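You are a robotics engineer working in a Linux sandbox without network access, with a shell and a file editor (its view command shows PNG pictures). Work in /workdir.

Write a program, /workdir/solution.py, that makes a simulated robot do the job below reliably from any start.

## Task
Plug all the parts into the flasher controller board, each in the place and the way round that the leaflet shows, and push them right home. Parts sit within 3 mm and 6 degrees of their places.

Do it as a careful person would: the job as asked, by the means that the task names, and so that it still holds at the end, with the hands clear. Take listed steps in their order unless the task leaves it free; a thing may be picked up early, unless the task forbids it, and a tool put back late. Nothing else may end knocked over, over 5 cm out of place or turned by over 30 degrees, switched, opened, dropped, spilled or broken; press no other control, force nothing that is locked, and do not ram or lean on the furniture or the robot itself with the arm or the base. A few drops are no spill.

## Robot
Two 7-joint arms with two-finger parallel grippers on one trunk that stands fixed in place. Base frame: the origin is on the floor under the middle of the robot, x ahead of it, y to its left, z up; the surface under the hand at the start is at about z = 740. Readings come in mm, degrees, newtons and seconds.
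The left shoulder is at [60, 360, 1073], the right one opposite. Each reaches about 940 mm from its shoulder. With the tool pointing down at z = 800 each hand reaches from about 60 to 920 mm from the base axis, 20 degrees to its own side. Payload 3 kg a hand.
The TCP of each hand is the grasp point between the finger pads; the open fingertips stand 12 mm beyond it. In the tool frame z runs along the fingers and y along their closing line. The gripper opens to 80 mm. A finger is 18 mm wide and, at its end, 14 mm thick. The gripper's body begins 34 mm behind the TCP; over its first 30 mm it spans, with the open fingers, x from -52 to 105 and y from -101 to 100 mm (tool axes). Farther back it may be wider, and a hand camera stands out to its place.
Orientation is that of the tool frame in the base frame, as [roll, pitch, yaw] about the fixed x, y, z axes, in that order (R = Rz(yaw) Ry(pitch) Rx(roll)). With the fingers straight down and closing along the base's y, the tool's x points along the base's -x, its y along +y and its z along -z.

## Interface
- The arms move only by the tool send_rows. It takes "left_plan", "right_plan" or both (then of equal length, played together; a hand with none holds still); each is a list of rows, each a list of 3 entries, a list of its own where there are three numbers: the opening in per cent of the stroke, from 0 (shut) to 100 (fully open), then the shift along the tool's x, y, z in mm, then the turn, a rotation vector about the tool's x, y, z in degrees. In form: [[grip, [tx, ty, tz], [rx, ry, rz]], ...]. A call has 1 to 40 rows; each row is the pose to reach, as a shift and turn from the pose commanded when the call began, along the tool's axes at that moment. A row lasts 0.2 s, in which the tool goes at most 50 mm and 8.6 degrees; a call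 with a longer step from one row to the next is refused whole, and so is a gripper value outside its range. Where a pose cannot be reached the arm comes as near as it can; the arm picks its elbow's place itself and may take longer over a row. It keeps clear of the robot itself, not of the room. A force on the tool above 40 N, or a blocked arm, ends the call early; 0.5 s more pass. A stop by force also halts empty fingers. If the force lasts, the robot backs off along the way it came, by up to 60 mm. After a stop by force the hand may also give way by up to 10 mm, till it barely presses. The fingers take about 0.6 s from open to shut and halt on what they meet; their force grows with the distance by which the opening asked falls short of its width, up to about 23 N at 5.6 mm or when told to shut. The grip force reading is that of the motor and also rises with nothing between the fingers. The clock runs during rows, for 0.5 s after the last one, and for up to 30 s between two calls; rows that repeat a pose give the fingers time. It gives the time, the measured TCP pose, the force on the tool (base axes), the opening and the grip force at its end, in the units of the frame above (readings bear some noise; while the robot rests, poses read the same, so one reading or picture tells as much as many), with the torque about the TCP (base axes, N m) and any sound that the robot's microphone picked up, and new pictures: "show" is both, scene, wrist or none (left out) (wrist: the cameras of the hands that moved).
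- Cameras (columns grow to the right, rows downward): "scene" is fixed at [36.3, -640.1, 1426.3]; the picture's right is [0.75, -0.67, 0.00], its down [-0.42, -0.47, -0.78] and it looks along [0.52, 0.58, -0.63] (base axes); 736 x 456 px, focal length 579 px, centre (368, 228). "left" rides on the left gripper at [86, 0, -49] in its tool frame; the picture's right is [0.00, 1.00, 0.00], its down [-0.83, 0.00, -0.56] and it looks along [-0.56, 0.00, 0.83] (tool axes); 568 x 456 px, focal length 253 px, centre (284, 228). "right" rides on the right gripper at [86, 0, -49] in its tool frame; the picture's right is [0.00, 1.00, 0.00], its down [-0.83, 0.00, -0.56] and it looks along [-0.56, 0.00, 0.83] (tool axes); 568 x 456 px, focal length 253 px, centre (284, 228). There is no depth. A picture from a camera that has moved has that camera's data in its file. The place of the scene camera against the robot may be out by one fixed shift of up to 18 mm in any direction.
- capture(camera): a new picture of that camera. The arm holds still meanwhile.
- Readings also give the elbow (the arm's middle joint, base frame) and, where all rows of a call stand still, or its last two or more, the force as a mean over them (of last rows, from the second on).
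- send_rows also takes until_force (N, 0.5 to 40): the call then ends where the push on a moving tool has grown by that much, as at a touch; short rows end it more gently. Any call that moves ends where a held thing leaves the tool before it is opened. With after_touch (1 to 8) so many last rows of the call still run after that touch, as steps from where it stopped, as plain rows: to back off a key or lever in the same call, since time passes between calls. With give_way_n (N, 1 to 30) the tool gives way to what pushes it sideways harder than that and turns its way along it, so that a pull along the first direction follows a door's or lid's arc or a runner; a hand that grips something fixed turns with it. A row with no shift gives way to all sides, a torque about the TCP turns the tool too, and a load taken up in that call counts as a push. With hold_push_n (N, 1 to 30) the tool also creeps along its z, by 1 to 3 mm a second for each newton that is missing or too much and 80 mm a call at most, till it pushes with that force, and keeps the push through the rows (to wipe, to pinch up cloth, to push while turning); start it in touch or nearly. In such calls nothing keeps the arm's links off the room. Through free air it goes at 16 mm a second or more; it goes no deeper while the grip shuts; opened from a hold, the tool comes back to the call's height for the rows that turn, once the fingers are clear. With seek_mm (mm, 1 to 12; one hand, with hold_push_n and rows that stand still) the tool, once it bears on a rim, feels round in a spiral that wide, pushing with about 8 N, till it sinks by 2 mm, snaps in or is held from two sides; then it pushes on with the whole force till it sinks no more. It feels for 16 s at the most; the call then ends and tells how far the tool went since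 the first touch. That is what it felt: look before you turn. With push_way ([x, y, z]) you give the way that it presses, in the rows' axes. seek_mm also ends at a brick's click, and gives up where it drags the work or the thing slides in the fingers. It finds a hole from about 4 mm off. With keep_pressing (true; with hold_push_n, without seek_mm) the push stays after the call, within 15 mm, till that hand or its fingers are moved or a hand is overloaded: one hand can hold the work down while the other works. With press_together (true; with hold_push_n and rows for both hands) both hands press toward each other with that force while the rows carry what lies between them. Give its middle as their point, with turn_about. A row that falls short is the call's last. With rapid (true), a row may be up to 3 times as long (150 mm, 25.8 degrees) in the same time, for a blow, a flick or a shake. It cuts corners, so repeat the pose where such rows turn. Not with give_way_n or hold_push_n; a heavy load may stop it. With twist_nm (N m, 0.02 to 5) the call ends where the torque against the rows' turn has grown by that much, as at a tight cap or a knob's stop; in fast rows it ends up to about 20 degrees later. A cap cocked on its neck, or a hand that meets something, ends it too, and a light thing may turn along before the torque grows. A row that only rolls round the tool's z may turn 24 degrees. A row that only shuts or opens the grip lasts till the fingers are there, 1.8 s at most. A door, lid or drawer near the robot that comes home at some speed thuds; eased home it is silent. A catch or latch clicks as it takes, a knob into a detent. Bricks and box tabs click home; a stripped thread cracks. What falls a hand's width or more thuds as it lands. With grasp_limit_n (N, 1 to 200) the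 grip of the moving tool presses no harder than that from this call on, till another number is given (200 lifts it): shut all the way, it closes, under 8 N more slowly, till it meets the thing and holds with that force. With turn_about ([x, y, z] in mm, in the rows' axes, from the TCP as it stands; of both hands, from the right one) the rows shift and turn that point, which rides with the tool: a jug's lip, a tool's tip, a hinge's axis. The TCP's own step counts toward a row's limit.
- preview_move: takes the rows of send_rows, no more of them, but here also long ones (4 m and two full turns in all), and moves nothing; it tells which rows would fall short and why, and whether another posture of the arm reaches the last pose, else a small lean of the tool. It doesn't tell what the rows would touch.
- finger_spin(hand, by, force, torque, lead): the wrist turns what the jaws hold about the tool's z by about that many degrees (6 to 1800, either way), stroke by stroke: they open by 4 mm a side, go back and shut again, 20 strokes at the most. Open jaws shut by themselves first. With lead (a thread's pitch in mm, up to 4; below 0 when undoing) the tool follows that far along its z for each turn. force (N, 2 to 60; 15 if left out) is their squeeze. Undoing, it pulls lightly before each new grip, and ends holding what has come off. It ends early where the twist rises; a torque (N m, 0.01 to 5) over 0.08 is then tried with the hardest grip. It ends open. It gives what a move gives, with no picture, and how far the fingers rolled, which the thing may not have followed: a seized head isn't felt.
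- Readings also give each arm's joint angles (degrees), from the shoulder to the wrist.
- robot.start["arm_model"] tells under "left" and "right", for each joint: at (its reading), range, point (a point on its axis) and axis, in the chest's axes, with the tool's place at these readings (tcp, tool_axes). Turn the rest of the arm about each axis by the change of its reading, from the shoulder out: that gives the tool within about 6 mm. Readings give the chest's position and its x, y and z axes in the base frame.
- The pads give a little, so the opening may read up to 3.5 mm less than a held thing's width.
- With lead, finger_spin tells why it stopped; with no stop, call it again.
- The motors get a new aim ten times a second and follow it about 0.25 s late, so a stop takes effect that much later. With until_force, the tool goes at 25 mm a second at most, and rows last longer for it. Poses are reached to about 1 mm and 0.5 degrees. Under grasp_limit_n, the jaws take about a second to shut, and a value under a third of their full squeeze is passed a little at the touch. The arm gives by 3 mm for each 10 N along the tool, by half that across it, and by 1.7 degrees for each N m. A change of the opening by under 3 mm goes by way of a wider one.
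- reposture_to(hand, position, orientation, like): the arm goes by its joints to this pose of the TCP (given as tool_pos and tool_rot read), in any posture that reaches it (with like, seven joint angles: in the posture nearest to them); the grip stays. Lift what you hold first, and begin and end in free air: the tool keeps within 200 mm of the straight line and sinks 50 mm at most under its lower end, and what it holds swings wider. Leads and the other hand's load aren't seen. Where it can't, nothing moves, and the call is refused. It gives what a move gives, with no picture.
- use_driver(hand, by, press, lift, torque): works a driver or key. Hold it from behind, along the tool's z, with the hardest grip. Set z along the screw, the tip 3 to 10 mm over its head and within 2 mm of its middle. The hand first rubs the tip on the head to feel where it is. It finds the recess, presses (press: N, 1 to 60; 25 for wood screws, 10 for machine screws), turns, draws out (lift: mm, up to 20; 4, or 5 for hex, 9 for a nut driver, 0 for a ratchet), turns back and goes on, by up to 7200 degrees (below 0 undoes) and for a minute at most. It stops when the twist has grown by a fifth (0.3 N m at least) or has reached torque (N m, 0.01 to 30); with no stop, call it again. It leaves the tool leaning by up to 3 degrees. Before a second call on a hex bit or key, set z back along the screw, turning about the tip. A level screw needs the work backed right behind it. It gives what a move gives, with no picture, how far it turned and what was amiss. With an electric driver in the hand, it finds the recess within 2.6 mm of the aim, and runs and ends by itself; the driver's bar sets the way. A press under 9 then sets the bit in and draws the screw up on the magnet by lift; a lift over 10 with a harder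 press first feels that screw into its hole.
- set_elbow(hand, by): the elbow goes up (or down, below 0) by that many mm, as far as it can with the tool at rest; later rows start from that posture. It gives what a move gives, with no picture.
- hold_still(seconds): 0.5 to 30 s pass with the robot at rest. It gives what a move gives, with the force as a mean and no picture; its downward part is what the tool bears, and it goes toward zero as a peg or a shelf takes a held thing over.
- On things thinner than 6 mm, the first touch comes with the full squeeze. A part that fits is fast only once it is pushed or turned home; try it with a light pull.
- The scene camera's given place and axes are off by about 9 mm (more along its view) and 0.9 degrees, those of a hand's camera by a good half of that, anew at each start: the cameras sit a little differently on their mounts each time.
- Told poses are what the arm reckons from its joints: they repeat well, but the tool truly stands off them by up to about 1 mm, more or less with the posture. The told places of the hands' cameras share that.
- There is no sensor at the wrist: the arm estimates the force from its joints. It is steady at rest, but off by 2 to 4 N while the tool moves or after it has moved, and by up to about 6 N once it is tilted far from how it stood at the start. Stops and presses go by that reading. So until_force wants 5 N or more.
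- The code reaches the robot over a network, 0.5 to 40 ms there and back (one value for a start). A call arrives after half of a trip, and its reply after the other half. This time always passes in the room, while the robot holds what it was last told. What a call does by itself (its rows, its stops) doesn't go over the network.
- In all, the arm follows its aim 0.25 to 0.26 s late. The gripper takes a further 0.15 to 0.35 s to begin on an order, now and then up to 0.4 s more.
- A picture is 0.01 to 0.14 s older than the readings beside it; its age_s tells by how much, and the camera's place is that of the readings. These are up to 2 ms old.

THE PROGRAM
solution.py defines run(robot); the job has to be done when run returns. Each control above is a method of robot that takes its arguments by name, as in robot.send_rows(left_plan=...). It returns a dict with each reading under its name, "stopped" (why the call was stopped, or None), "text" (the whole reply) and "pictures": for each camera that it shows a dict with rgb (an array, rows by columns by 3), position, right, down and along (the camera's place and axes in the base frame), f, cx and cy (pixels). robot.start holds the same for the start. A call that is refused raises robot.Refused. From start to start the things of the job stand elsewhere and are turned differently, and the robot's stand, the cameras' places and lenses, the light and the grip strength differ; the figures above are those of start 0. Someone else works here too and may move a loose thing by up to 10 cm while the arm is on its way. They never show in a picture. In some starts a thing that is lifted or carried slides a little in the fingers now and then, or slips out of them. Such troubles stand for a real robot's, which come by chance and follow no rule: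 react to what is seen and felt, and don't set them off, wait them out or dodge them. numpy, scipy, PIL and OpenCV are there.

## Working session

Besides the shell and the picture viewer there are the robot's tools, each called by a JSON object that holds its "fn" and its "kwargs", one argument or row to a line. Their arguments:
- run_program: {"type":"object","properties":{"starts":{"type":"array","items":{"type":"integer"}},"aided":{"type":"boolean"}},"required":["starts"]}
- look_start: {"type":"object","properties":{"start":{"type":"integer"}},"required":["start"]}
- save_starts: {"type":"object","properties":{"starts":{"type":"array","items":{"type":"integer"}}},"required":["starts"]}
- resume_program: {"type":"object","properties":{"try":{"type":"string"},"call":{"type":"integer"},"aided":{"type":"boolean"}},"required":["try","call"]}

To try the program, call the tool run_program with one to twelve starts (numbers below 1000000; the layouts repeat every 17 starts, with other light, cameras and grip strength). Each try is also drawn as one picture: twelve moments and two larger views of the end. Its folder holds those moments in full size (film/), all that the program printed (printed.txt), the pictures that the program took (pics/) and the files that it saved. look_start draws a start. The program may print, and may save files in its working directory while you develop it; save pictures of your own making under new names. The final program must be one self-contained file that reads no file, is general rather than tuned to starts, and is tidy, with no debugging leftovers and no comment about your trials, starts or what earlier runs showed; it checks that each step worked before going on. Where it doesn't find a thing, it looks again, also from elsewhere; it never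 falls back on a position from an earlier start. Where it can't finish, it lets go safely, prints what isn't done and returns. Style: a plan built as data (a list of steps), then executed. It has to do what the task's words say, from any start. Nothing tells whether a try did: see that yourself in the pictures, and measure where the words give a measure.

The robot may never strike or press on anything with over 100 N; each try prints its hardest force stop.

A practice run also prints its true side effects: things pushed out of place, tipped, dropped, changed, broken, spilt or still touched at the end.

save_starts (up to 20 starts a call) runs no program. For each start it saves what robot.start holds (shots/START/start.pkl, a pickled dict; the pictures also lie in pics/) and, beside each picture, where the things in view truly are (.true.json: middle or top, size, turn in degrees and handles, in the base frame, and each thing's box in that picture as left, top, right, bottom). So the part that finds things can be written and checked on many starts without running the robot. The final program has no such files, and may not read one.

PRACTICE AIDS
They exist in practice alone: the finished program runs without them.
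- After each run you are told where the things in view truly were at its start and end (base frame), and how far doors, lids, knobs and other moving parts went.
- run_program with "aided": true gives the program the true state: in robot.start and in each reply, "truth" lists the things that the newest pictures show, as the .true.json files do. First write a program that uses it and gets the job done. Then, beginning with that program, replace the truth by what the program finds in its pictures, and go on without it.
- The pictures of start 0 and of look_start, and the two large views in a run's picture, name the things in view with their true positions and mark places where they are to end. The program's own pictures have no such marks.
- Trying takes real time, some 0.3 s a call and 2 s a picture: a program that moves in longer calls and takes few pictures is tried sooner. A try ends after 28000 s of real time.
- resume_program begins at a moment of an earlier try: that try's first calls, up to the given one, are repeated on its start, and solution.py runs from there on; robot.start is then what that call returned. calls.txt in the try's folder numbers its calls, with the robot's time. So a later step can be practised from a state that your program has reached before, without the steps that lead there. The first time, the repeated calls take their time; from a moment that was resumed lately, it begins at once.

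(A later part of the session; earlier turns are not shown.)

```bash
cd /workdir && cat src/c_kit.py src/d_vision.py
```

```text
# ----------------------------------------------------------------------------------------------
# The kit. A part's origin is where it bears on its socket; at home its axes are the board's:
# x to the right, y to the back, z up.
# ----------------------------------------------------------------------------------------------

def plug_model(poles, material):
    width, places = 5.08 * poles + 1.2, 5.08 * (np.arange(poles) - (poles - 1) / 2)
    half = width / 2 - 1.35
    stub = [(side * (x - cut), y - math.copysign(cut, y), z) for side in (-1, 1)
            for x, y in ((half, 3.3), (half, -1.1), (half - 2.2, -3.3)) for z, cut in ((0, 0), (-7.3, 0), (-8, 0.5))]
    screw = drum([1.8], (0, 0.3), "metal", 10).at(turn(X, 90))
    return Model([block(width, 14, (0, 15), material, 0.4), Solid(stub, material)]
                 + [screw.at(shift(x, -7, 9.2)) for x in places]
                 + [mark(about(x, 3.3), (0, 4.4), 15.1, "black") for x in places])


def relay_model():
    return Model([block(23, 15.5, (0, 26), "black", 0.6), mark(about(-8.25, 4), 13.2, 26.1, "white")]
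                 + [blade(6.4, 11, "brass").at(shift(x, 0, 0) @ turn(Z, 90)) for x in (-7.5, -1.4)]
                 + [blade(4.8, 11, "brass").at(shift(6.5, y, 0)) for y in (-4.2, 4.2)])


def card_model():
    return Model([block(40, 1.6, (0, 31.3), "navy"), block(27.6, 1.6, (-8.5, 0), "brass"),
                  block((-12, 8), (-3.9, -0.8), (15.5, 23.5), "black"),
                  block((12, 16.2), (-4, -0.8), (7, 20.5), "metal", 1.0)])


def fuse_model(material):
    return Model([block(18.4, 3.8, (0, 10.5), material, 0.2), block(19, 4.8, (10.5, 12.4), material, 0.3)]
                 + [blade(5.3, 6.9, "metal").at(shift(x, 0, 0)) for x in (-4.6, 4.6)])


def buzzer_model():
    return Model([drum((11.5, 11.5, 10.4), (0, 14.9, 16), "white", 32), drum([2], (16, 16.1), "black", 12)]
                 + [blade(3.2, 8, "metal").at(shift(x, 0, 0) @ turn(Z, 90)) for x in (-6, 6)])


def knob_model():
    return Model([drum([10.9], (0, 2.3), "black"), drum((9.3, 8.3, 7.5), (2.3, 17.2, 18), "black"),
                  drum([6.75], (18, 18.1), "white")])


RELAY_SOCKET = [block(26.3, 19.3, (-12.5, 0), "grey"), mark(about(-16.1, 2.9), 16.4, -12.5, "white")]
COLUMNS = (-90, -48, -6)

# Each socket: where its part's origin belongs on the board, and its solids about that point.
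SOCKETS = {
    "12 V IN": ((88, 44, 9.9), [block(24.7, 12.7, (-9.9, 0), "orange")]),
    "TIMER": ((62, 4, 10.9), [block(40.4, 9.5, (-10.9, 0), "cream")]),
    "BUZZER": ((40, -38, 9.4), [block(23.1, 12.1, (-9.4, 0), "black")]),
    "RATE": ((92, -38, 7.7), [block(13.8, 13.8, (-7.7, 0), "teal"), drum([3], (0, 9), "metal", 12)]),
    **{f"LAMP {k}": ((x, 44, 9.9), [block(19.5, 12.7, (-9.9, 0), "green")]) for k, x in enumerate(COLUMNS, 1)},
    **{f"RELAY {k}": ((x, 2, 12.5), RELAY_SOCKET) for k, x in enumerate(COLUMNS, 1)},
    **{f"FUSE {k}": ((x, -40, 9.9), [block(23.1, 9.1, (-9.9, 0), "black")]) for k, x in enumerate(COLUMNS, 1)},
}

BOARD_HEIGHT, PLATE_HEIGHT, HOLDER_HEIGHT = 26.6, 6.3, 17.0
BOARD = Model([block(230, 130, (-1.6, 0), "laminate"),
               block(251.3, 159.6, (-BOARD_HEIGHT, PLATE_HEIGHT - BOARD_HEIGHT), "metal", 1.0),
               block((-124, -112.5), 124, (-20.3, 1.9), "black"),
               block((112.5, 124), 124, (-20.3, 1.9), "black")]
              + [solid.at(shift(place)) for place, solids in SOCKETS.values() for solid in solids], 2.0)
LEAFLET = Model([Solid([(x, y, z) for x in (-210, 210) for y, z in ((0, 0), (193, 0), (145, 265))], "white")], 10.0)
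LEAFLET.boxes = Boxes.spanning((-212, 212, 0, 120, 0, 305)).at(turn(X, -28.7))
TAPE = Model([mark(13, 1600, 0.05, "tape")], 20.0)
HOLDER = Model([block(96, 136, (3, HOLDER_HEIGHT), "pink"), block(100, 140, (0, 3), "black")], 3.0)
BENCH = Model([block(4000, 4000, (-30, 0), "bench")], 500.0)


@dataclass(eq=False)
class Hold:
    """A box on a part that the fingers can pinch along the y of its frame."""
    frame: np.ndarray
    size: np.ndarray


def holds(yaws, x, y, z):
    """The holds that close across a box at these yaws; a quarter turn swaps its sides."""
    box = block(x, y, z, "unknown")
    size = box.high - box.low
    return [Hold(shift(box.centre) @ turn(Z, yaw), size[[1, 0, 2]] if yaw == 90 and len(yaws) < 3 else size) for yaw in yaws]


@dataclass(eq=False)
class Kind:
    """A kind of part.

    turns: the yaws that leave it the same. ups: its axes that may point up at rest.
    depth: how far it goes into its socket. stands: whether it can be stood on the bench.
    """
    name: str
    model: Model
    colour: str
    turns: tuple
    ups: tuple
    holds: list
    depth: float
    stands: bool = True

    def __post_init__(self):
        self.rests = []
        for up in map(unit, np.array(self.ups, float)):
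            axis = unit(np.cross(up, Z)) if abs(up[2]) < 0.999 else X
            tipped = turn(axis, angle_between(up, Z))
            foot = [*apply(tipped, self.model.centre)[:2], apply(tipped, self.model.corners)[:, 2].min()]
            self.rests.append(shift(-np.array(foot)) @ tipped)


ROUND, ALL_ROUND = tuple(range(0, 360, 30)), range(0, 180, 15)
ANY_FACE = (Z, -Y, Y, X, -X, -Z)
ORANGE_PLUG, GREEN_PLUG = (
    Kind(f"{colour} plug", plug_model(poles, colour), colour, (0,), ANY_FACE,
         holds((0, 90), 5.08 * poles + 1.2, 14, (0, 15)), 8) for colour, poles in (("orange", 4), ("green", 3)))
RELAY = Kind("relay", relay_model(), "black", (0,), ANY_FACE, holds((0, 90), 23, 15.5, (0, 26)), 11)
CARD = Kind("timer card", card_model(), "navy", (0,), (Z, -Y, (0, 1, 0.12)),
            holds([0], (-12, 8), (-3.9, 0.8), (15.5, 23.5)) + holds([90], 40, 1.6, (0, 31.3)), 8.5, stands=False)
KNOB = Kind("knob", knob_model(), "black", ROUND, (Z, (0, 1, -0.15), -Z), holds(ALL_ROUND, 10, 18, (3, 17)), 9)
BUZZER = Kind("buzzer", buzzer_model(), "white", (0, 180), (Z, Y, X, -Z), holds(ALL_ROUND, 10, 23, (0, 15)), 8)
RED_FUSE, YELLOW_FUSE, BLUE_FUSE = (
    Kind(f"{colour} fuse", fuse_model(colour), colour, (0, 180), ((0, 1, 0.035), X, -Z),
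         holds((0, 90), 18.8, 4.2, (0, 12.4)), 6.9, stands=False) for colour in ("red", "yellow", "blue"))
KINDS = (ORANGE_PLUG, GREEN_PLUG, RELAY, CARD, KNOB, BUZZER, RED_FUSE, YELLOW_FUSE, BLUE_FUSE)


# ----------------------------------------------------------------------------------------------
# Pictures, and fitting models to them
# ----------------------------------------------------------------------------------------------

def colour_features(rgb):
    """Two axes of hue and saturation, and the logarithm of brightness."""
    red, green, blue = np.moveaxis(np.asarray(rgb, np.float32), -1, 0)
    level = (red + green + blue) / 3 + 20
    return np.stack([(red - green) / level, (red + green - 2 * blue) / (1.73 * level), np.log(level)], -1)


def colour_classes():
    """Each material's mean features, and a matrix that turns an offset from them into deviations."""
    means = colour_features([colour[:3] for colour in PALETTE.values()])
    scales = []
    for (name, (*_, shade)), mean in zip(PALETTE.items(), means):
        saturation, hue = math.hypot(*mean[:2]), bearing(mean)
        least = {"bench": 0.025, "shadow": 0.035, "black": 0.07, "unknown": 0.5}.get(name, 0.04)
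        sigmas = least + 0.16 * saturation, least + 0.03 * saturation, shade
        scales.append(rotation_by(Z * hue) / sigmas)
    return means, np.array(scales, np.float32)


CLASS_MEANS, CLASS_SCALES = colour_classes()


def likelihoods(features):
    """How likely features are for each material, along a new last axis."""
    flat = features.reshape(-1, 3)
    result = np.empty((len(flat), len(PALETTE)), np.float32)
    for number, (mean, scale) in enumerate(zip(CLASS_MEANS, CLASS_SCALES)):
        offset = (flat - mean) @ scale
        result[:, number] = np.linalg.det(scale) / (1 + np.einsum("ij,ij->i", offset, offset) / 7) ** 5
    return result.reshape(*features.shape[:-1], len(PALETTE))


def hand_shape(opening):
    """What the hand hides from its own camera, in the tool's axes and a little too large."""
    half = opening / 2 - 1
    solids = [block(66, 210, (-130, -33), "unknown")]
    for side in (-1, 1):
        tip = itertools.product((-10.5, 10.5), (side * half, side * (half + 17)), (-9, 13.5))
        root = [(x, side * (half + out), z) for x in (-12.5, 12.5)
                for out, z in ((4, -7), (18, -3), (31, -22), (31, -34), (4, -34))]
        solids += [Solid(list(tip), "unknown"), Solid(root, "unknown")]
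    return Model(solids, 100.0)


def pads(opening):
    """The dark finger pads, in the tool's axes."""
    outline = [(side * x, z) for side in (-1, 1) for x, z in ((9, -5.8), (9, 7), (7.6, 10), (4.6, 11.5))]
    return Model([Solid([(x, side * (opening / 2 + y), z) for x, z in outline for y in (0.4, 9.1)], "black")
                  for side in (-1, 1)])


class Picture:
    """A picture from a hand's camera. The camera has a mount (its pose on the tool) and a tint."""

    def __init__(self, shot, camera, tool, opening):
        self.raw, self.camera, self.tool = shot["rgb"], camera, tool
        self.focal, self.middle = shot["f"], np.array([shot["cx"], shot["cy"]]) - 0.5
        self.size = np.array(self.raw.shape[1::-1])
        self.opening, self.hand = opening, [Thing(hand_shape(opening), tool)]
        coarse = np.stack(np.meshgrid(*(np.arange(0, side + 4, 4) for side in self.size)), -1)
        hidden = cast(self.hand, self.eye, self.rays(coarse.reshape(-1, 2)))[1] >= 0
        self.clear = (~hidden).reshape(coarse.shape[:2]).astype(np.float32)
        self.develop()

    def develop(self):
        """Takes out the camera's tint and the unevenness of the light."""
        self.colours = self.raw.astype(np.float32) / self.camera.tint
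        self.colours *= 140 / self.bench_level()[..., None]
        self.features = colour_features(cv2.GaussianBlur(self.colours, (0, 0), 0.5))

    @property
    def pose(self):
        return self.tool @ self.camera.mount

    @property
    def eye(self):
        return self.pose[:3, 3]

    def taken_from(self, tool):
        """The same picture with the tool put at another pose, for things that ride with the tool."""
        moved = copy.copy(self)
        moved.tool, moved.hand = tool, [Thing(part.model, tool) for part in self.hand]
        return moved

    def bench_level(self):
        """How bright the bench is, or would be, around each pixel."""
        small = cv2.resize(self.colours, None, fx=0.25, fy=0.25, interpolation=cv2.INTER_AREA)
        features, level = colour_features(small), small.mean(2)
        plain = (np.hypot(features[..., 0], features[..., 1]) < 0.035) & (level > 55)
        on_board = cv2.morphologyEx(np.uint8(features[..., 0] < -0.25), cv2.MORPH_CLOSE, np.ones((19, 19)))
        plain &= (self.clear[:len(level), :level.shape[1]] > 0) & (on_board == 0)
        usual = np.median(level[plain]) if plain.sum() > 50 else 140.0
        weight = (plain & (level > 0.5 * usual) & (level < 1.5 * usual)).astype(np.float32)
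        weight = cv2.erode(weight, np.ones((2, 2)))
        local = (cv2.GaussianBlur(level * weight, (0, 0), 6) + 0.05 * usual) / (
            cv2.GaussianBlur(weight, (0, 0), 6) + 0.05)
        return cv2.resize(local.astype(np.float32), tuple(self.size))

    def project(self, points):
        local = apply(inverse(self.pose), points)
        return self.middle + self.focal * local[..., :2] / np.maximum(local[..., 2:], 1)

    def rays(self, pixels):
        flat = (np.asarray(pixels, float) - self.middle) / self.focal
        return unit(np.concatenate([flat, np.ones_like(flat[..., :1])], -1)) @ self.pose[:3, :3].T

    def on_level(self, pixels, height):
        """Where the rays of pixels come down to a height."""
        rays = self.rays(pixels)
        return self.eye + rays * (height - self.eye[2]) / np.minimum(rays[..., 2:], -1e-3)

    def inside(self, pixels, margin=0):
        return np.all((pixels >= margin) & (pixels <= self.size - 1 - margin), axis=-1)

    def scale(self, point):
        """Pixels to a mm at a point."""
        return self.focal / max(apply(inverse(self.pose), point)[2], 1)

    def obliquity(self, point):
        """How much a ball at a point is drawn out in the picture."""
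        return 1 / max(unit(point - self.eye) @ self.pose[:3, 2], 0.5)

    def coarse_shares(self):
        return self.shares(np.stack(np.meshgrid(*(np.arange(0.5, side, 2) for side in self.size)), -1))

    def shares(self, pixels):
        """How the belief about each pixel is shared among the materials."""
        likely = likelihoods(sample(self.features, pixels))
        return likely / likely.sum(-1, keepdims=True)


def sample(image, pixels):
    """An image's values between its pixels, for an array of places."""
    flat = np.asarray(pixels, np.float32).reshape(-1, 2)
    padded = np.pad(flat, ((0, 256 - len(flat) % 256), (0, 0))).reshape(-1, 256, 2)
    values = cv2.remap(image, padded, None, cv2.INTER_LINEAR, borderMode=cv2.BORDER_REPLICATE)
    return values.reshape(-1, *image.shape[2:])[:len(flat)].reshape(*np.shape(pixels)[:-1], *image.shape[2:])


@dataclass
class Edges:
    """Points on the edges that a model shows in a picture, and the way across each in the picture."""
    points: np.ndarray
    pixels: np.ndarray
    across: np.ndarray
    weight: np.ndarray
    inner: np.ndarray
    outer: np.ndarray


def visible_edges(picture, thing, others):
    table = thing.model.edge_points
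    eye = apply(inverse(thing.pose), picture.eye)
    sight = unit(table[:, :3] - eye)
    first, second = dot(table[:, 6:9], sight) < 0, dot(table[:, 9:12], sight) < 0
    crease = first & second & (dot(table[:, 6:9], table[:, 9:12]) < 0.6)
    keep = ((first != second) | crease) & picture.inside(picture.project(apply(thing.pose, table[:, :3])), 6)
    table, sight, crease = table[keep], sight[keep], crease[keep]
    along, corner = table[:, 3:6], table[:, 6:9] + table[:, 9:12]
    outward = unit(np.cross(along, sight))
    outward *= np.where(dot(outward, corner) < 0, -1, 1)[:, None]
    points = table[:, :3] + table[:, 13:14] * (np.where(crease[:, None], unit(corner), outward) - corner)
    world, ahead, aside = (apply(thing.pose, points + way) for way in (0, 0.1 * along, 0.1 * outward))
    pixels = picture.project(world)
    tangent = picture.project(ahead) - pixels
    across = unit(tangent)[:, ::-1] * (1, -1)
    across *= np.sign(dot(across, picture.project(aside) - pixels))[:, None]

    rays = picture.rays(np.concatenate([pixels - 1.6 * across, pixels + 1.6 * across]))
    depth, material, normal = cast([*others, *picture.hand, thing], picture.eye, rays)
    own_depth, met, _ = thing.model.cast(eye, rays[:len(pixels)] @ thing.pose[:3, :3])
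    (inner_depth, outer_depth), (inner, outer) = depth.reshape(2, -1), material.reshape(2, -1)
    reach = np.linalg.norm(world - picture.eye, axis=1)
    slack = 1 + 4 * reach / picture.focal
    differ = (inner != outer) | (dot(*normal.reshape(2, -1, 3)) < 0.6)
    good = ((met == table[:, 14]) & (inner_depth > own_depth - 0.01) & (outer_depth > reach - slack) & differ
            & (outer != MATERIAL["unknown"]))
    weight = np.minimum(table[:, 12] * np.linalg.norm(tangent, axis=1) / 0.25, 1)
    weight *= np.where(inner == outer, 0.35, 1)
    return Edges(*(values[good] for values in (points, pixels, across, weight, inner, outer)))


def find_edges(picture, edges, reach):
    """How far across each edge the picture shows it, in pixels, and how clearly (0 to 1)."""
    steps = np.arange(-reach - 2, reach + 2.1, 0.5)
    line = edges.pixels[:, None] + steps[:, None] * edges.across[:, None]
    side = edges.across[:, None, ::-1] * (1, -1)
    profile = sum(sample(picture.colours, line + k * side) for k in (-0.8, 0, 0.8)) / 3
    slope = np.linalg.norm(profile[:, 5:-1] - profile[:, 1:-5], axis=2)
    level = (profile[:, 5:-1] + profile[:, 1:-5]).mean(2)[:, 1:-1] / 2
    before, here, after = slope[:, :-2], slope[:, 1:-1], slope[:, 2:]
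    rows = np.arange(len(line))
    likely = likelihoods(colour_features(profile))
    share = np.sqrt(likely[rows, :, edges.inner] / likely.max(2))
    proper = share[:, :-8] * np.where((edges.inner == edges.outer)[:, None], 1, 1 - 0.6 * share[:, 8:])
    contrast = here / (here + 10 + 0.15 * level) * (0.3 + 0.7 * proper)
    merit = np.where((here > before) & (here >= after), contrast, 0) * np.exp(-0.7 * (steps[4:-4] / reach) ** 2)
    best = rows, merit.argmax(1)
    bend = np.minimum(before[best] - 2 * here[best] + after[best], -1e-6)
    fraction = np.clip((before[best] - after[best]) / (2 * bend), -0.5, 0.5)
    return steps[4:-4][best[1]] + 0.5 * fraction, np.where(merit[best] > 0, contrast[best], 0)


def edge_slopes(picture, where, edges):
    """By how many pixels each edge moves across for a step of the model."""
    to_camera = inverse(picture.pose) @ where
    local = apply(to_camera, edges.points)
    pull = np.c_[edges.across, -dot(edges.across, local[:, :2]) / local[:, 2]] * picture.focal / local[:, 2:]
    pull = pull @ to_camera[:3, :3]
    return np.c_[pull, np.radians(np.cross(edges.points, pull))]


def fit(guess, pictures, others, reaches=(5, 3, 2, 1.5)):
    """The thing, moved within its doubt to where its edges lie on those of the pictures."""
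    thing, known = guess, np.linalg.inv(guess.doubt)
    for reach in reaches:
        slopes, offsets, weights = [np.zeros((0, 6))], [[]], [[]]
        for picture in pictures:
            edges = visible_edges(picture, thing, others)
            if len(edges.points):
                offset, clarity = find_edges(picture, edges, reach)
                slopes.append(edge_slopes(picture, thing.pose, edges))
                offsets.append(offset)
                weights.append(edges.weight * clarity * 3)
        slopes, offsets, weights = np.vstack(slopes), np.concatenate(offsets), np.concatenate(weights)
        pull_back, step = known @ step_between(guess.pose, thing.pose), np.zeros(6)
        for width in reach * np.array([1, 0.6, 0.4, 0.3, 0.3]):
            weighted = slopes.T * (weights / (1 + ((offsets - slopes @ step) / width) ** 2))
            doubt = np.linalg.inv(weighted @ slopes + known)
            step = doubt @ (weighted @ offsets - pull_back)
        thing = replace(guess, pose=nudged(thing.pose, step), doubt=doubt)
    return thing


def edge_support(thing, pictures, others):
    """How clearly the pictures show the thing's edges where they should be (0 to 1)."""
    found, total = 0.0, 3.0
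    for picture in pictures:
        edges = visible_edges(picture, thing, others)
        if len(edges.points):
            offset, clarity = find_edges(picture, edges, 1.5)
            found += edges.weight @ (clarity * np.exp(-0.5 * (offset / 0.7) ** 2))
            total += edges.weight.sum()
    return found / total
```

```bash
cd /workdir && cat src/e_scene.py src/f_parts.py
```

```text
# ----------------------------------------------------------------------------------------------
# Finding the big things, and calibrating the cameras on the board
# ----------------------------------------------------------------------------------------------

BENCH_ABOUT = 740.0
MAP_STEP = 3.0
MAP_GRID = np.stack(np.meshgrid(np.arange(150, 1150, MAP_STEP), np.arange(-750, 750, MAP_STEP)), -1)


def seen_at(picture, points):
    """The pixels of points, and which of them the picture shows past its own hand."""
    pixels = picture.project(points)
    return pixels, picture.inside(pixels) & (sample(picture.clear, pixels / 4) > 0.99)


def map_of(pictures, materials, height):
    """From above: how surely each place at a height shows these materials (-1 to 1; 0 if unseen)."""
    points = np.dstack([MAP_GRID, np.full(MAP_GRID.shape[:2], height)])
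    total, count = np.zeros((2, *MAP_GRID.shape[:2]), np.float32)
    for picture in pictures:
        pixels, seen = seen_at(picture, points)
        total[seen] += 2 * picture.shares(pixels[seen])[:, [MATERIAL[name] for name in materials]].sum(1) - 1
        count += seen
    return total / np.maximum(count, 1)


def best_place(shown, model, materials, window, yaws):
    """How well (-1 to 1), and where at best, a window about a model's origin matches a map."""
    span = int(math.hypot(*window) / MAP_STEP)
    steps = np.arange(-span, span + 1) * MAP_STEP
    grid = np.stack(np.meshgrid(steps, steps, [1000.0]), -1).reshape(-1, 3)
    met = model.cast(grid, np.tile(-Z, (len(grid), 1)))[1]
    within = np.all(np.abs(grid[:, :2]) <= window, axis=1)
    marked = np.isin(model.materials[met], [MATERIAL[name] for name in materials])
    wanted, unwanted = within & marked, within & ~marked
    pattern = np.float32(wanted / wanted.sum() - unwanted / unwanted.sum()).reshape(len(steps), -1) / 2
    best = (-1.0, None)
    for yaw in yaws:
        kernel = cv2.warpAffine(pattern, cv2.getRotationMatrix2D((span, span), -float(yaw), 1), pattern.shape)
        _, score, _, (column, row) = cv2.minMaxLoc(cv2.filter2D(shown, -1, kernel, borderType=cv2.BORDER_CONSTANT))
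        if score > best[0]:
            best = (score, shift(*MAP_GRID[row, column], 0) @ turn(Z, yaw))
    return best


def find_board(picture, yaws=range(0, 360, 4)):
    """The board as one picture shows it, or None."""
    height, greens = BENCH_ABOUT + BOARD_HEIGHT, ("laminate", "green")
    score, flat = best_place(map_of([picture], greens, height + 4), BOARD, greens, (128, 76), yaws)
    if score < 0.25:
        return None
    start, around = shift(0, 0, height) @ flat, [Thing(BENCH, shift(0, 0, height - 60))]
    guess = Thing(BOARD, start, doubt_of(start, (10, 10, 15, 1, 1, 4)))
    board = fit(guess, [picture], around, (12, 9, 7, 5, 4, 3, 2, 1.5))
    return board if edge_support(board, [picture], around) > 0.25 else None


def tint_of(picture, board):
    """The camera's colour cast, from the bare bench before and behind the board."""
    points = [(x, side * y, -BOARD_HEIGHT) for x in range(-150, 150, 6) for y in range(100, 150, 6)
              for side in (-1, 1)]
    pixels, seen = seen_at(picture, apply(board.pose, points))
    colours = sample(cv2.blur(picture.raw, (5, 5)), pixels[seen]) + 1.0
    return np.median(colours / colours.mean(1, keepdims=True), axis=0).astype(np.float32)


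TOOL_DOUBT = np.array([0.4, 0.4, 0.4, 0.06, 0.06, 0.06])


def centre_on_pads(camera, pictures):
    """Shifts a camera's mount so that the open fingers lie where its pictures show them."""
    riding = [picture.taken_from(np.eye(4)) for picture in pictures if picture.camera is camera]
    for picture in riding:
        picture.hand = []
    guess = Thing(pads(riding[0].opening), np.eye(4), doubt_of(np.eye(4), (3, 3, 3, 0.01, 0.01, 0.01)))
    found = fit(guess, riding, [], (9, 6, 4, 2, 1.5))
    if edge_support(found, riding, []) > 0.25:
        camera.mount = shift(-found.pose[:3, 3]) @ camera.mount
        camera.pad_point = apply(inverse(camera.mount), np.zeros(3))


def calibrate(sightings):
    """Sets the cameras' mounts so that their sightings of the board agree, and gives the board's pose.

    A sighting is a picture, the board's pose in that camera's axes, and the doubt of that pose.
    """
    cameras = list({picture.camera: None for picture, *_ in sightings})
    mounts, first = [camera.mount for camera in cameras], sightings[0][0].pose @ sightings[0][1]
    scales = [np.linalg.inv(np.linalg.cholesky(4 * doubt + doubt_of(first, TOOL_DOUBT, picture.tool)))
              for picture, _, doubt in sightings]

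    def settle(steps):
        for camera, mount, step in zip(cameras, mounts, steps.reshape(-1, 6)[1:]):
            camera.mount = nudged(mount, step)
        return nudged(first, steps[:6])

    def misfit(steps):
        board = settle(steps)
        errors = [scale @ step_between(picture.pose @ local, board)
                  for (picture, local, _), scale in zip(sightings, scales)]
        errors += [step_between(camera.told, camera.mount) / (10, 10, 10, 2, 2, 2) for camera in cameras]
        errors += [apply(camera.mount, camera.pad_point) / 0.1 for camera in cameras if camera.pad_point is not None]
        return np.concatenate([*errors, board[2, :2] / 0.0005, [(board[2, 3] - BENCH_ABOUT - BOARD_HEIGHT) / 2]])

    return settle(least_squares(misfit, np.zeros(6 + 6 * len(cameras)), loss="soft_l1", f_scale=2).x)


ON_BENCH = np.array([8, 8, 0.01, 0.01, 0.01, 4])


def find_fittings(pictures, board, bench):
    """The parts holders, the leaflet and the tape, as far as the pictures show them."""
    level, found = bench.pose[2, 3], []
    facing = bearing(board.pose[:3, 0])

    for model, materials, height, window, yaws, count in (
            (HOLDER, ["pink"], HOLDER_HEIGHT, (60, 80), np.arange(0, 180, 4), 2),
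            (LEAFLET, ["white", "cream", "metal"], 0, (240, 30), facing + np.arange(-30, 31, 1.5), 1),
            (TAPE, ["tape", "yellow"], 0, (16, 200), facing + np.arange(-10, 11), 1)):
        shown = map_of(pictures, materials, level + height)
        for _ in range(count):
            score, flat = best_place(shown, model, materials, window, yaws)
            if score > 0.35:
                start = shift(0, 0, level) @ flat
                guess = Thing(model, start, doubt_of(start, ON_BENCH))
                found.append(fit(guess, pictures, [bench, board, *found], (7, 4, 2)))
                shown[np.linalg.norm(MAP_GRID - flat[:2, 3], axis=2) < 85] = -1
    return found


CELL = 8.0
CELLS = np.stack(np.meshgrid(np.arange(150, 1200, CELL), np.arange(-850, 850, CELL)), -1)


def bare_bench(picture):
    """Which of a picture's coarse pixels show the bench, in light or shade, or the tape on it."""
    names = ("bench", "shadow", "tape")
    bare = picture.coarse_shares[..., [MATERIAL[name] for name in names]].sum(-1) > 0.5
    return np.float32(cv2.morphologyEx(np.uint8(bare), cv2.MORPH_CLOSE, np.ones((3, 3))))


def map_clutter(pictures, bench, known):
    """Boxes round whatever else stands on the bench, and the cells where the bench is free.

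    A place is empty if some picture shows the bench, or a known thing, through it.
    """
    level, heights = bench.pose[2, 3], np.array([0, 10, 25, 45, 70, 100, 135, 175])
    points = np.stack([np.dstack([CELLS, np.full(CELLS.shape[:2], level + height)]) for height in heights])
    views, empty = np.zeros((2, *points.shape[:3]))
    for picture in pictures:
        pixels = np.stack(np.meshgrid(*(np.arange(0.5, side, 2) for side in picture.size)), -1)
        covered = cast(known, picture.eye, picture.rays(pixels[::2, ::2].reshape(-1, 2)))[1] >= 0
        covered = cv2.dilate(np.float32(covered).reshape(pixels[::2, ::2].shape[:2]), np.ones((5, 5)))
        pixels, seen = seen_at(picture, points)
        seen &= picture.rays(pixels)[..., 2] < -0.35
        views += seen
        empty += seen & (np.maximum(sample(bare_bench(picture), pixels / 2), sample(covered, pixels / 4)) > 0.9)
    free = cv2.morphologyEx(np.uint8(empty[0] > 0.5 * views[0]), cv2.MORPH_OPEN, np.ones((5, 5)))
    _, labels, stats, _ = cv2.connectedComponentsWithStats(free)
    outline = cv2.convexHull(cv2.findNonZero(np.uint8(labels == 1 + stats[1:, 4].argmax())))
    on_bench = cv2.erode(cv2.fillConvexPoly(np.zeros_like(free), outline, 1), np.ones((3, 3))) > 0
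    layers = np.cumprod((empty == 0) & (views > 0) & on_bench, axis=0).sum(0)
    tops = np.where(layers > 1, np.r_[heights, 220][layers], 0)
    tops = tops[:len(tops) // 2 * 2, :tops.shape[1] // 2 * 2].reshape(len(tops) // 2, 2, -1, 2).max(axis=(1, 3))
    spans = [(*about(x, 2 * CELL), *about(y, 2 * CELL), level, level + tops[row, column])
             for row, column in np.argwhere(tops) for x, y in [CELLS[2 * row, 2 * column] + CELL / 2]]
    return Boxes.spanning(*spans), (free > 0) & on_bench


# ----------------------------------------------------------------------------------------------
# Finding parts
# ----------------------------------------------------------------------------------------------

@dataclass(eq=False)
class Part(Thing):
    """merit: how well it explains its pictures. lead: by how much it beats itself turned round.

    blades_seen: whether the yaw of a buzzer, which doesn't show from above, has been found.
    """
    kind: Kind = None
    merit: float = 0.0
    lead: float = 0.0
    blades_seen: bool = False

    @property
    def upright(self):
        return self.pose[2, 2] > 0.9

    def at(self, where, doubt=None):
        return replace(self, pose=where, doubt=self.doubt if doubt is None else doubt)


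def height_under(things, places):
    """The height of the topmost surface at each place."""
    depth = np.full(len(places), np.inf)
    eyes = np.c_[np.asarray(places)[:, :2], np.full(len(places), 2000.0)]
    for thing in things:
        back = inverse(thing.pose)
        depth = np.minimum(depth, thing.model.cast(apply(back, eyes), np.tile(-back[:3, 2], (len(eyes), 1)))[0])
    return 2000 - depth


def gains(picture, pixels, others):
    """For each pixel and material, how much better (-1 to 1) it explains the pixel than the other things do.

    Also gives how far each pixel's ray is free; that is 0 where the picture shows nothing.
    """
    depth, expected, _ = cast([*others, *picture.hand], picture.eye, picture.rays(pixels))
    likely = likelihoods(sample(picture.features, pixels))
    likely[:, MATERIAL["black"]] += 0.5 * likely[:, MATERIAL["grey"]]
    usual = likely[np.arange(len(pixels)), expected]
    usual += np.where(expected == MATERIAL["bench"], 0.3 * likely[:, MATERIAL["shadow"]], 0)
    floor = likely[:, MATERIAL["unknown"], None]
    hidden = (expected == MATERIAL["unknown"]) | ~picture.inside(pixels)
    return (likely - usual[:, None]) / (likely + usual[:, None] + floor), np.where(hidden, 0, depth)


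def window_about(picture, point, radius, cells):
    steps = np.linspace(-1, 1, cells) * radius * picture.scale(point) * picture.obliquity(point)
    return picture.project(point) + np.stack(np.meshgrid(steps, steps), -1)


def agreement(part, pictures, others):
    """How well (up to 1) the part explains its pixels, less for its colour spilling over its outline."""
    score, area, body = 0.0, 60.0, MATERIAL[part.kind.colour]
    for picture in pictures:
        pixels = window_about(picture, part.centre, part.model.radius + 5, 44).reshape(-1, 2)
        gain, free = gains(picture, pixels, others)
        depth, material, _ = cast([part], picture.eye, picture.rays(pixels))
        shown, covered = depth < free + 1, np.uint8(material >= 0).reshape(44, 44)
        rim = (cv2.dilate(covered, np.ones((9, 9))) > cv2.dilate(covered, np.ones((3, 3)))).ravel() & (free > 0)
        score += np.maximum(gain[shown, material[shown]], gain[shown, body]).sum() - gain[rim, body].clip(0).sum()
        area += shown.sum()
    return score / area


def marks_shown(part, pictures, others):
    """The evidence, up to 1 a picture and mark, for or against screws, stripe or chip being where they should."""
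    evidence, body = 0.0, MATERIAL[part.kind.colour]
    for picture in pictures:
        window = window_about(picture, part.centre, part.model.radius, 64)
        pixels, seen = window.reshape(-1, 2), picture.inside(window.reshape(-1, 2))
        depth, material, normal = cast([part], picture.eye, picture.rays(pixels))
        seen &= depth < cast([*others, *picture.hand], picture.eye, picture.rays(pixels))[0]
        seen &= cv2.erode(np.uint8(seen).reshape(64, 64), np.ones((3, 3))).ravel() > 0
        features = sample(picture.features, pixels)
        for number in set(material[seen]) - {body, MATERIAL["brass"]}:
            marked = seen & (material == number)
            plain = seen & (material == body) & (normal @ unit(normal[marked].mean(0)) > 0.7)
            if plain.sum() > 10:
                way = CLASS_MEANS[number] - CLASS_MEANS[body]
                strength = (features[marked].mean(0) - np.median(features[plain], axis=0)) @ way / (way @ way)
                area = marked.sum() * np.sum((window[0, 1] - window[0, 0]) ** 2)
                evidence += min(area / 40, 1) * np.clip(strength / 0.12 - 1, -1, 1)
    return evidence


def resting_poses(kind, rest, picture, pixel, others):
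    """The poses in which a part could rest like that with its middle on a pixel's ray, each with its doubt."""
    level, around = others[0].pose[2, 3], np.array([(0, 0, 0), (7, 0, 0), (-7, 0, 0), (0, 7, 0), (0, -7, 0)])
    rise, result = apply(rest, kind.model.centre)[2], []
    span = 360 // max(len(kind.turns), 2) if abs(rest[2, 2]) > 0.99 else 360
    for support, tolerance in ((0, 1), (PLATE_HEIGHT, 1), (HOLDER_HEIGHT, 1), (BOARD_HEIGHT, 1), (BOARD_HEIGHT + 11, 4)):
        for sunk in {0, rest[2, 3] * (rest[2, 2] > 0.99 and support in (HOLDER_HEIGHT, BOARD_HEIGHT + 11))}:
            place = picture.on_level(pixel, level + support - sunk + rise) - rise * Z
            if np.abs(height_under(others, place + around) - level - support).min() < tolerance:
                doubt = (4, 4, 4, 12, 12, 12) if support > 20 else (4, 4, 0.3, 4, 4, 12) if sunk else (4, 4, 0.1, 0.5, 0.5, 12)
                result += [(shift(place) @ turn(Z, yaw) @ rest, doubt) for yaw in range(0, span, 15)]
    return result


def likely_poses(kind, picture, pixel, others):
    """For each way of resting, the two poses that best explain the picture about a pixel, as parts."""
    cells, slack, chosen = 26, 8, []
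    middle = picture.on_level(pixel, others[0].pose[2, 3] + 15)
    wide = window_about(picture, middle, 1.1 * kind.model.radius * (cells + 2 * slack) / cells, cells + 2 * slack)
    gain, free = gains(picture, wide.reshape(-1, 2), others)
    gain = np.where(free > np.linalg.norm(middle - picture.eye) - 45, gain[:, MATERIAL[kind.colour]] + 0.2, 0)
    shifted = np.lib.stride_tricks.sliding_window_view(gain.reshape(wide.shape[:2]), (cells, cells))
    rays = picture.rays(wide[slack:-slack, slack:-slack].reshape(-1, 2))
    for rest in kind.rests:
        poses = resting_poses(kind, rest, picture, pixel, others)
        if not poses:
            continue
        backs = np.array([inverse(where) for where, _ in poses])
        eyes = np.repeat(backs[:, :3, :3] @ picture.eye + backs[:, :3, 3], len(rays), axis=0)
        met = kind.model.cast(eyes, (rays @ backs[:, :3, :3].transpose(0, 2, 1)).reshape(-1, 3))[1]
        drawn = kind.model.materials[met].reshape(len(poses), -1) == MATERIAL[kind.colour]
        scores, first = drawn @ shifted.reshape(-1, cells * cells).T, len(chosen)
        for number in np.argsort(-scores.max(1)):
            where, sigmas = poses[number]
            if len(chosen) < first + 2 and all(np.linalg.norm(step_between(where, part.pose)[3:]) > 35
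                                               or abs(where[2, 3] - part.pose[2, 3]) > 4 for part in chosen[first:]):
                row, column = divmod(scores[number].argmax(), 2 * slack + 1)
                centre = apply(where, kind.model.centre)
                moved = picture.on_level(pixel + wide[row, column] - wide[slack, slack], centre[2])
                where = shift(moved - centre) @ where
                chosen.append(Part(kind.model, where, doubt_of(where, sigmas, shift(moved)), kind))
    return chosen


def best_views(part, pictures, others, count=3):
    """The pictures that show a part unhidden and largest."""
    rated, corners = [], apply(part.pose, part.model.corners)
    points = part.centre + np.array([(0, 0, 4), (9, 0, 4), (-9, 0, 4), (0, 9, 4), (0, -9, 4)])
    for picture in pictures:
        pixels, seen = seen_at(picture, points)
        if seen.sum() >= 3:
            seen &= cast(others, picture.eye, picture.rays(pixels))[0] > np.linalg.norm(part.centre - picture.eye) - 15
            area = cv2.contourArea(cv2.convexHull(np.float32(picture.project(corners))))
            rated.append((seen.mean() ** 2 * area / picture.obliquity(part.centre) ** 2, picture))
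    return [picture for rating, picture in sorted(rated, key=lambda pair: -pair[0])[:count] if rating > 30]


def oddness(part):
    """What counts against a way of resting that is seldom found: on its head, or on a narrow side."""
    return 0.08 if part.pose[2, 2] < -0.7 else 0.04 if abs(part.pose[2, 0]) > 0.7 > part.pose[2, 2] else 0.0


def rated(part, pictures, others):
    """The part with its merit; turned half round if its marks and outline speak for that."""
    half_turn = turn(Z, 180)
    rivals = [part]
    if len(part.kind.turns) == 1:
        rivals.append(part.at(part.pose @ half_turn, adjoint(half_turn) @ part.doubt @ adjoint(half_turn).T))
    marks = np.array([marks_shown(rival, pictures, others) for rival in rivals])
    outline = np.array([edge_support(rival, pictures, others) for rival in rivals])
    support = marks + 4 * outline
    support[0] += min(part.lead, 1)
    best = np.argmax(support)
    merit = 0.5 * agreement(rivals[best], pictures, others) + 0.75 * outline[best] - oddness(part)
    return replace(rivals[best], merit=merit + 0.12 * np.clip(marks[best] / len(pictures), -1, 1), lead=np.ptp(support))


def fitted(guess, pictures, others):
    """The part fitted to pictures and rated."""
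    reach = np.clip(3 * max(picture.scale(guess.centre) for picture in pictures), 3, 7)
    return rated(fit(guess, pictures, others, (reach, 0.6 * reach, 2, 1.5)), pictures, others)


def patches(picture, colour, others):
    """Part-sized patches of a colour that the other things don't account for: worth, pixel and place."""
    pixels = np.stack(np.meshgrid(*(np.arange(0.5, side, 2) for side in picture.size)), -1)
    number, marked = MATERIAL[colour], np.zeros(pixels.shape[:2], np.uint8)
    possible = picture.coarse_shares[..., [number] + [MATERIAL["grey"]] * (colour == "black")].sum(-1) > 0.15
    gain, free = gains(picture, pixels[possible], others)
    marked[possible] = (gain[:, number] > 0.5) & (free > 0) & (free < 600)
    marked = cv2.morphologyEx(cv2.morphologyEx(marked, cv2.MORPH_OPEN, np.ones((2, 2)), anchor=(0, 0)),
                              cv2.MORPH_CLOSE, np.ones((3, 3)))
    _, _, stats, middles = cv2.connectedComponentsWithStats(marked)
    result = []
    for (*_, width, height, area), middle in zip(stats[1:], 2 * middles[1:] + 2.5):
        place = picture.on_level(middle, others[0].pose[2, 3] + 15)
        to_mm = 2 / picture.scale(place)
        if 50 < area * to_mm ** 2 < 3500 and max(width, height) * to_mm < 110:
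            result.append((area / picture.obliquity(place) ** 5, middle, place))
    return result


def best_part(guesses, pictures, others):
    """The guess that fits the pictures best, or None."""
    viewed = [(guess, best_views(guess, pictures, others)) for guess in guesses]
    ranked = sorted(((agreement(guess, views, others) - 2 * oddness(guess), guess, views)
                     for guess, views in viewed if views), key=lambda row: -row[0])
    rivals = [(fitted(guess, views, others), guess, views) for rating, guess, views in ranked[:5]
              if rating > max(ranked[0][0] - 0.35, 0.05)]
    best, guess, views = max(rivals, key=lambda rival: rival[0].merit, default=(None,) * 3)
    if best is None or best.merit < 0.3:
        return None
    doubt = adjoint(inverse(best.pose) @ guess.pose)
    again = replace(best, doubt=doubt @ guess.doubt @ doubt.T, lead=0.0)
    return fitted(again, best_views(best, pictures, others, 4) or views, others)


def find_parts(kinds, pictures, others, wanted):
    """Parts of these kinds, best first, at places that wanted(place) accepts; others[0] is the bench."""
    found = []
    for colour in dict.fromkeys(kind.colour for kind in kinds):
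        known, tried = others + [part for part in found if part.merit > 0.55], []
        leads = [(picture, *patch) for picture in pictures for patch in patches(picture, colour, known)]
        for picture, _, pixel, place in sorted(leads, key=lambda lead: -lead[1]):
            sure = [part for part in found if part.merit > 0.55]
            explained = any(np.linalg.norm(np.cross(part.centre - picture.eye, picture.rays(pixel)))
                            < 0.8 * part.model.radius for part in sure if part.kind.colour == colour)
            tries = 5 if any(np.linalg.norm(place - part.centre) < 20 for part in found) else 2
            if explained or not wanted(place) or sum(np.linalg.norm(place - old) < 15 for old in tried) >= tries:
                continue
            tried.append(place)
            best = best_part([guess for kind in KINDS if kind.colour == colour
                              for guess in likely_poses(kind, picture, pixel, others + sure)], pictures, others + sure)
            if best and best.merit > 0.35:
                same = [part for part in found if np.linalg.norm(part.centre - best.centre) < 15]
                if all(part.merit < best.merit for part in same):
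                    found = [part for part in found if part not in same] + [best]
    return sorted((part for part in found if part.kind in kinds), key=lambda part: -part.merit)


BLADE_YAWS = np.arange(0, 180, 2.0)


def blade_evidence(buzzer, picture, others):
    """For each of the yaws, how well its blades account for the upright edges seen under a standing buzzer."""
    foot = buzzer.pose[:3, 3] - 4 * Z
    steps = np.arange(-10, 10.1, 0.2) * picture.scale(foot)
    pixels = picture.project(foot) + np.stack(np.meshgrid(steps, steps[10:-10:2]), -1)
    rays, blur = picture.rays(pixels.reshape(-1, 2)), 0.8 / (steps[1] - steps[0])
    free = cast([*others, *picture.hand], picture.eye, rays)[0] > np.linalg.norm(foot - picture.eye) - 9
    free &= ~np.isin(cast([buzzer], picture.eye, rays)[1], [MATERIAL["white"], MATERIAL["black"]])
    free = cv2.erode(np.uint8(free).reshape(pixels.shape[:2]), np.ones((5, 7))) > 0
    image = cv2.GaussianBlur(np.log(sample(picture.colours, pixels) + 8), (0, 0), blur / 2)
    slopes = np.array([np.gradient(np.roll(image, by, axis=1), axis=1)[free] for by in range(-2, 3)])
    evidence = np.zeros(len(BLADE_YAWS))
    for number, yaw in enumerate(BLADE_YAWS if free.sum() > 300 else []):
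        back = inverse(shift(buzzer.pose[:3, 3]) @ turn(Z, yaw))
        _, met, normal = buzzer.model.cast(apply(back, picture.eye), rays @ back[:3, :3].T)
        faces = [np.float32((met == solid) & (np.abs(normal[:, 0]) > least)).reshape(free.shape)
                 for solid in (2, 3) for least in (-1, 0.7)]
        faces = np.array([np.gradient(cv2.GaussianBlur(face, (0, 0), blur, sigmaY=blur / 2), axis=1)[free] for face in faces])
        shares = faces @ slopes
        explained = np.sum(shares * np.linalg.solve(faces @ faces.T + np.diag([0.01, 0.05] * 2), shares), axis=(1, 2))
        evidence[number] = -np.log(1 - explained.max() / np.sum(slopes[2] ** 2) * 0.9)
    return evidence
```

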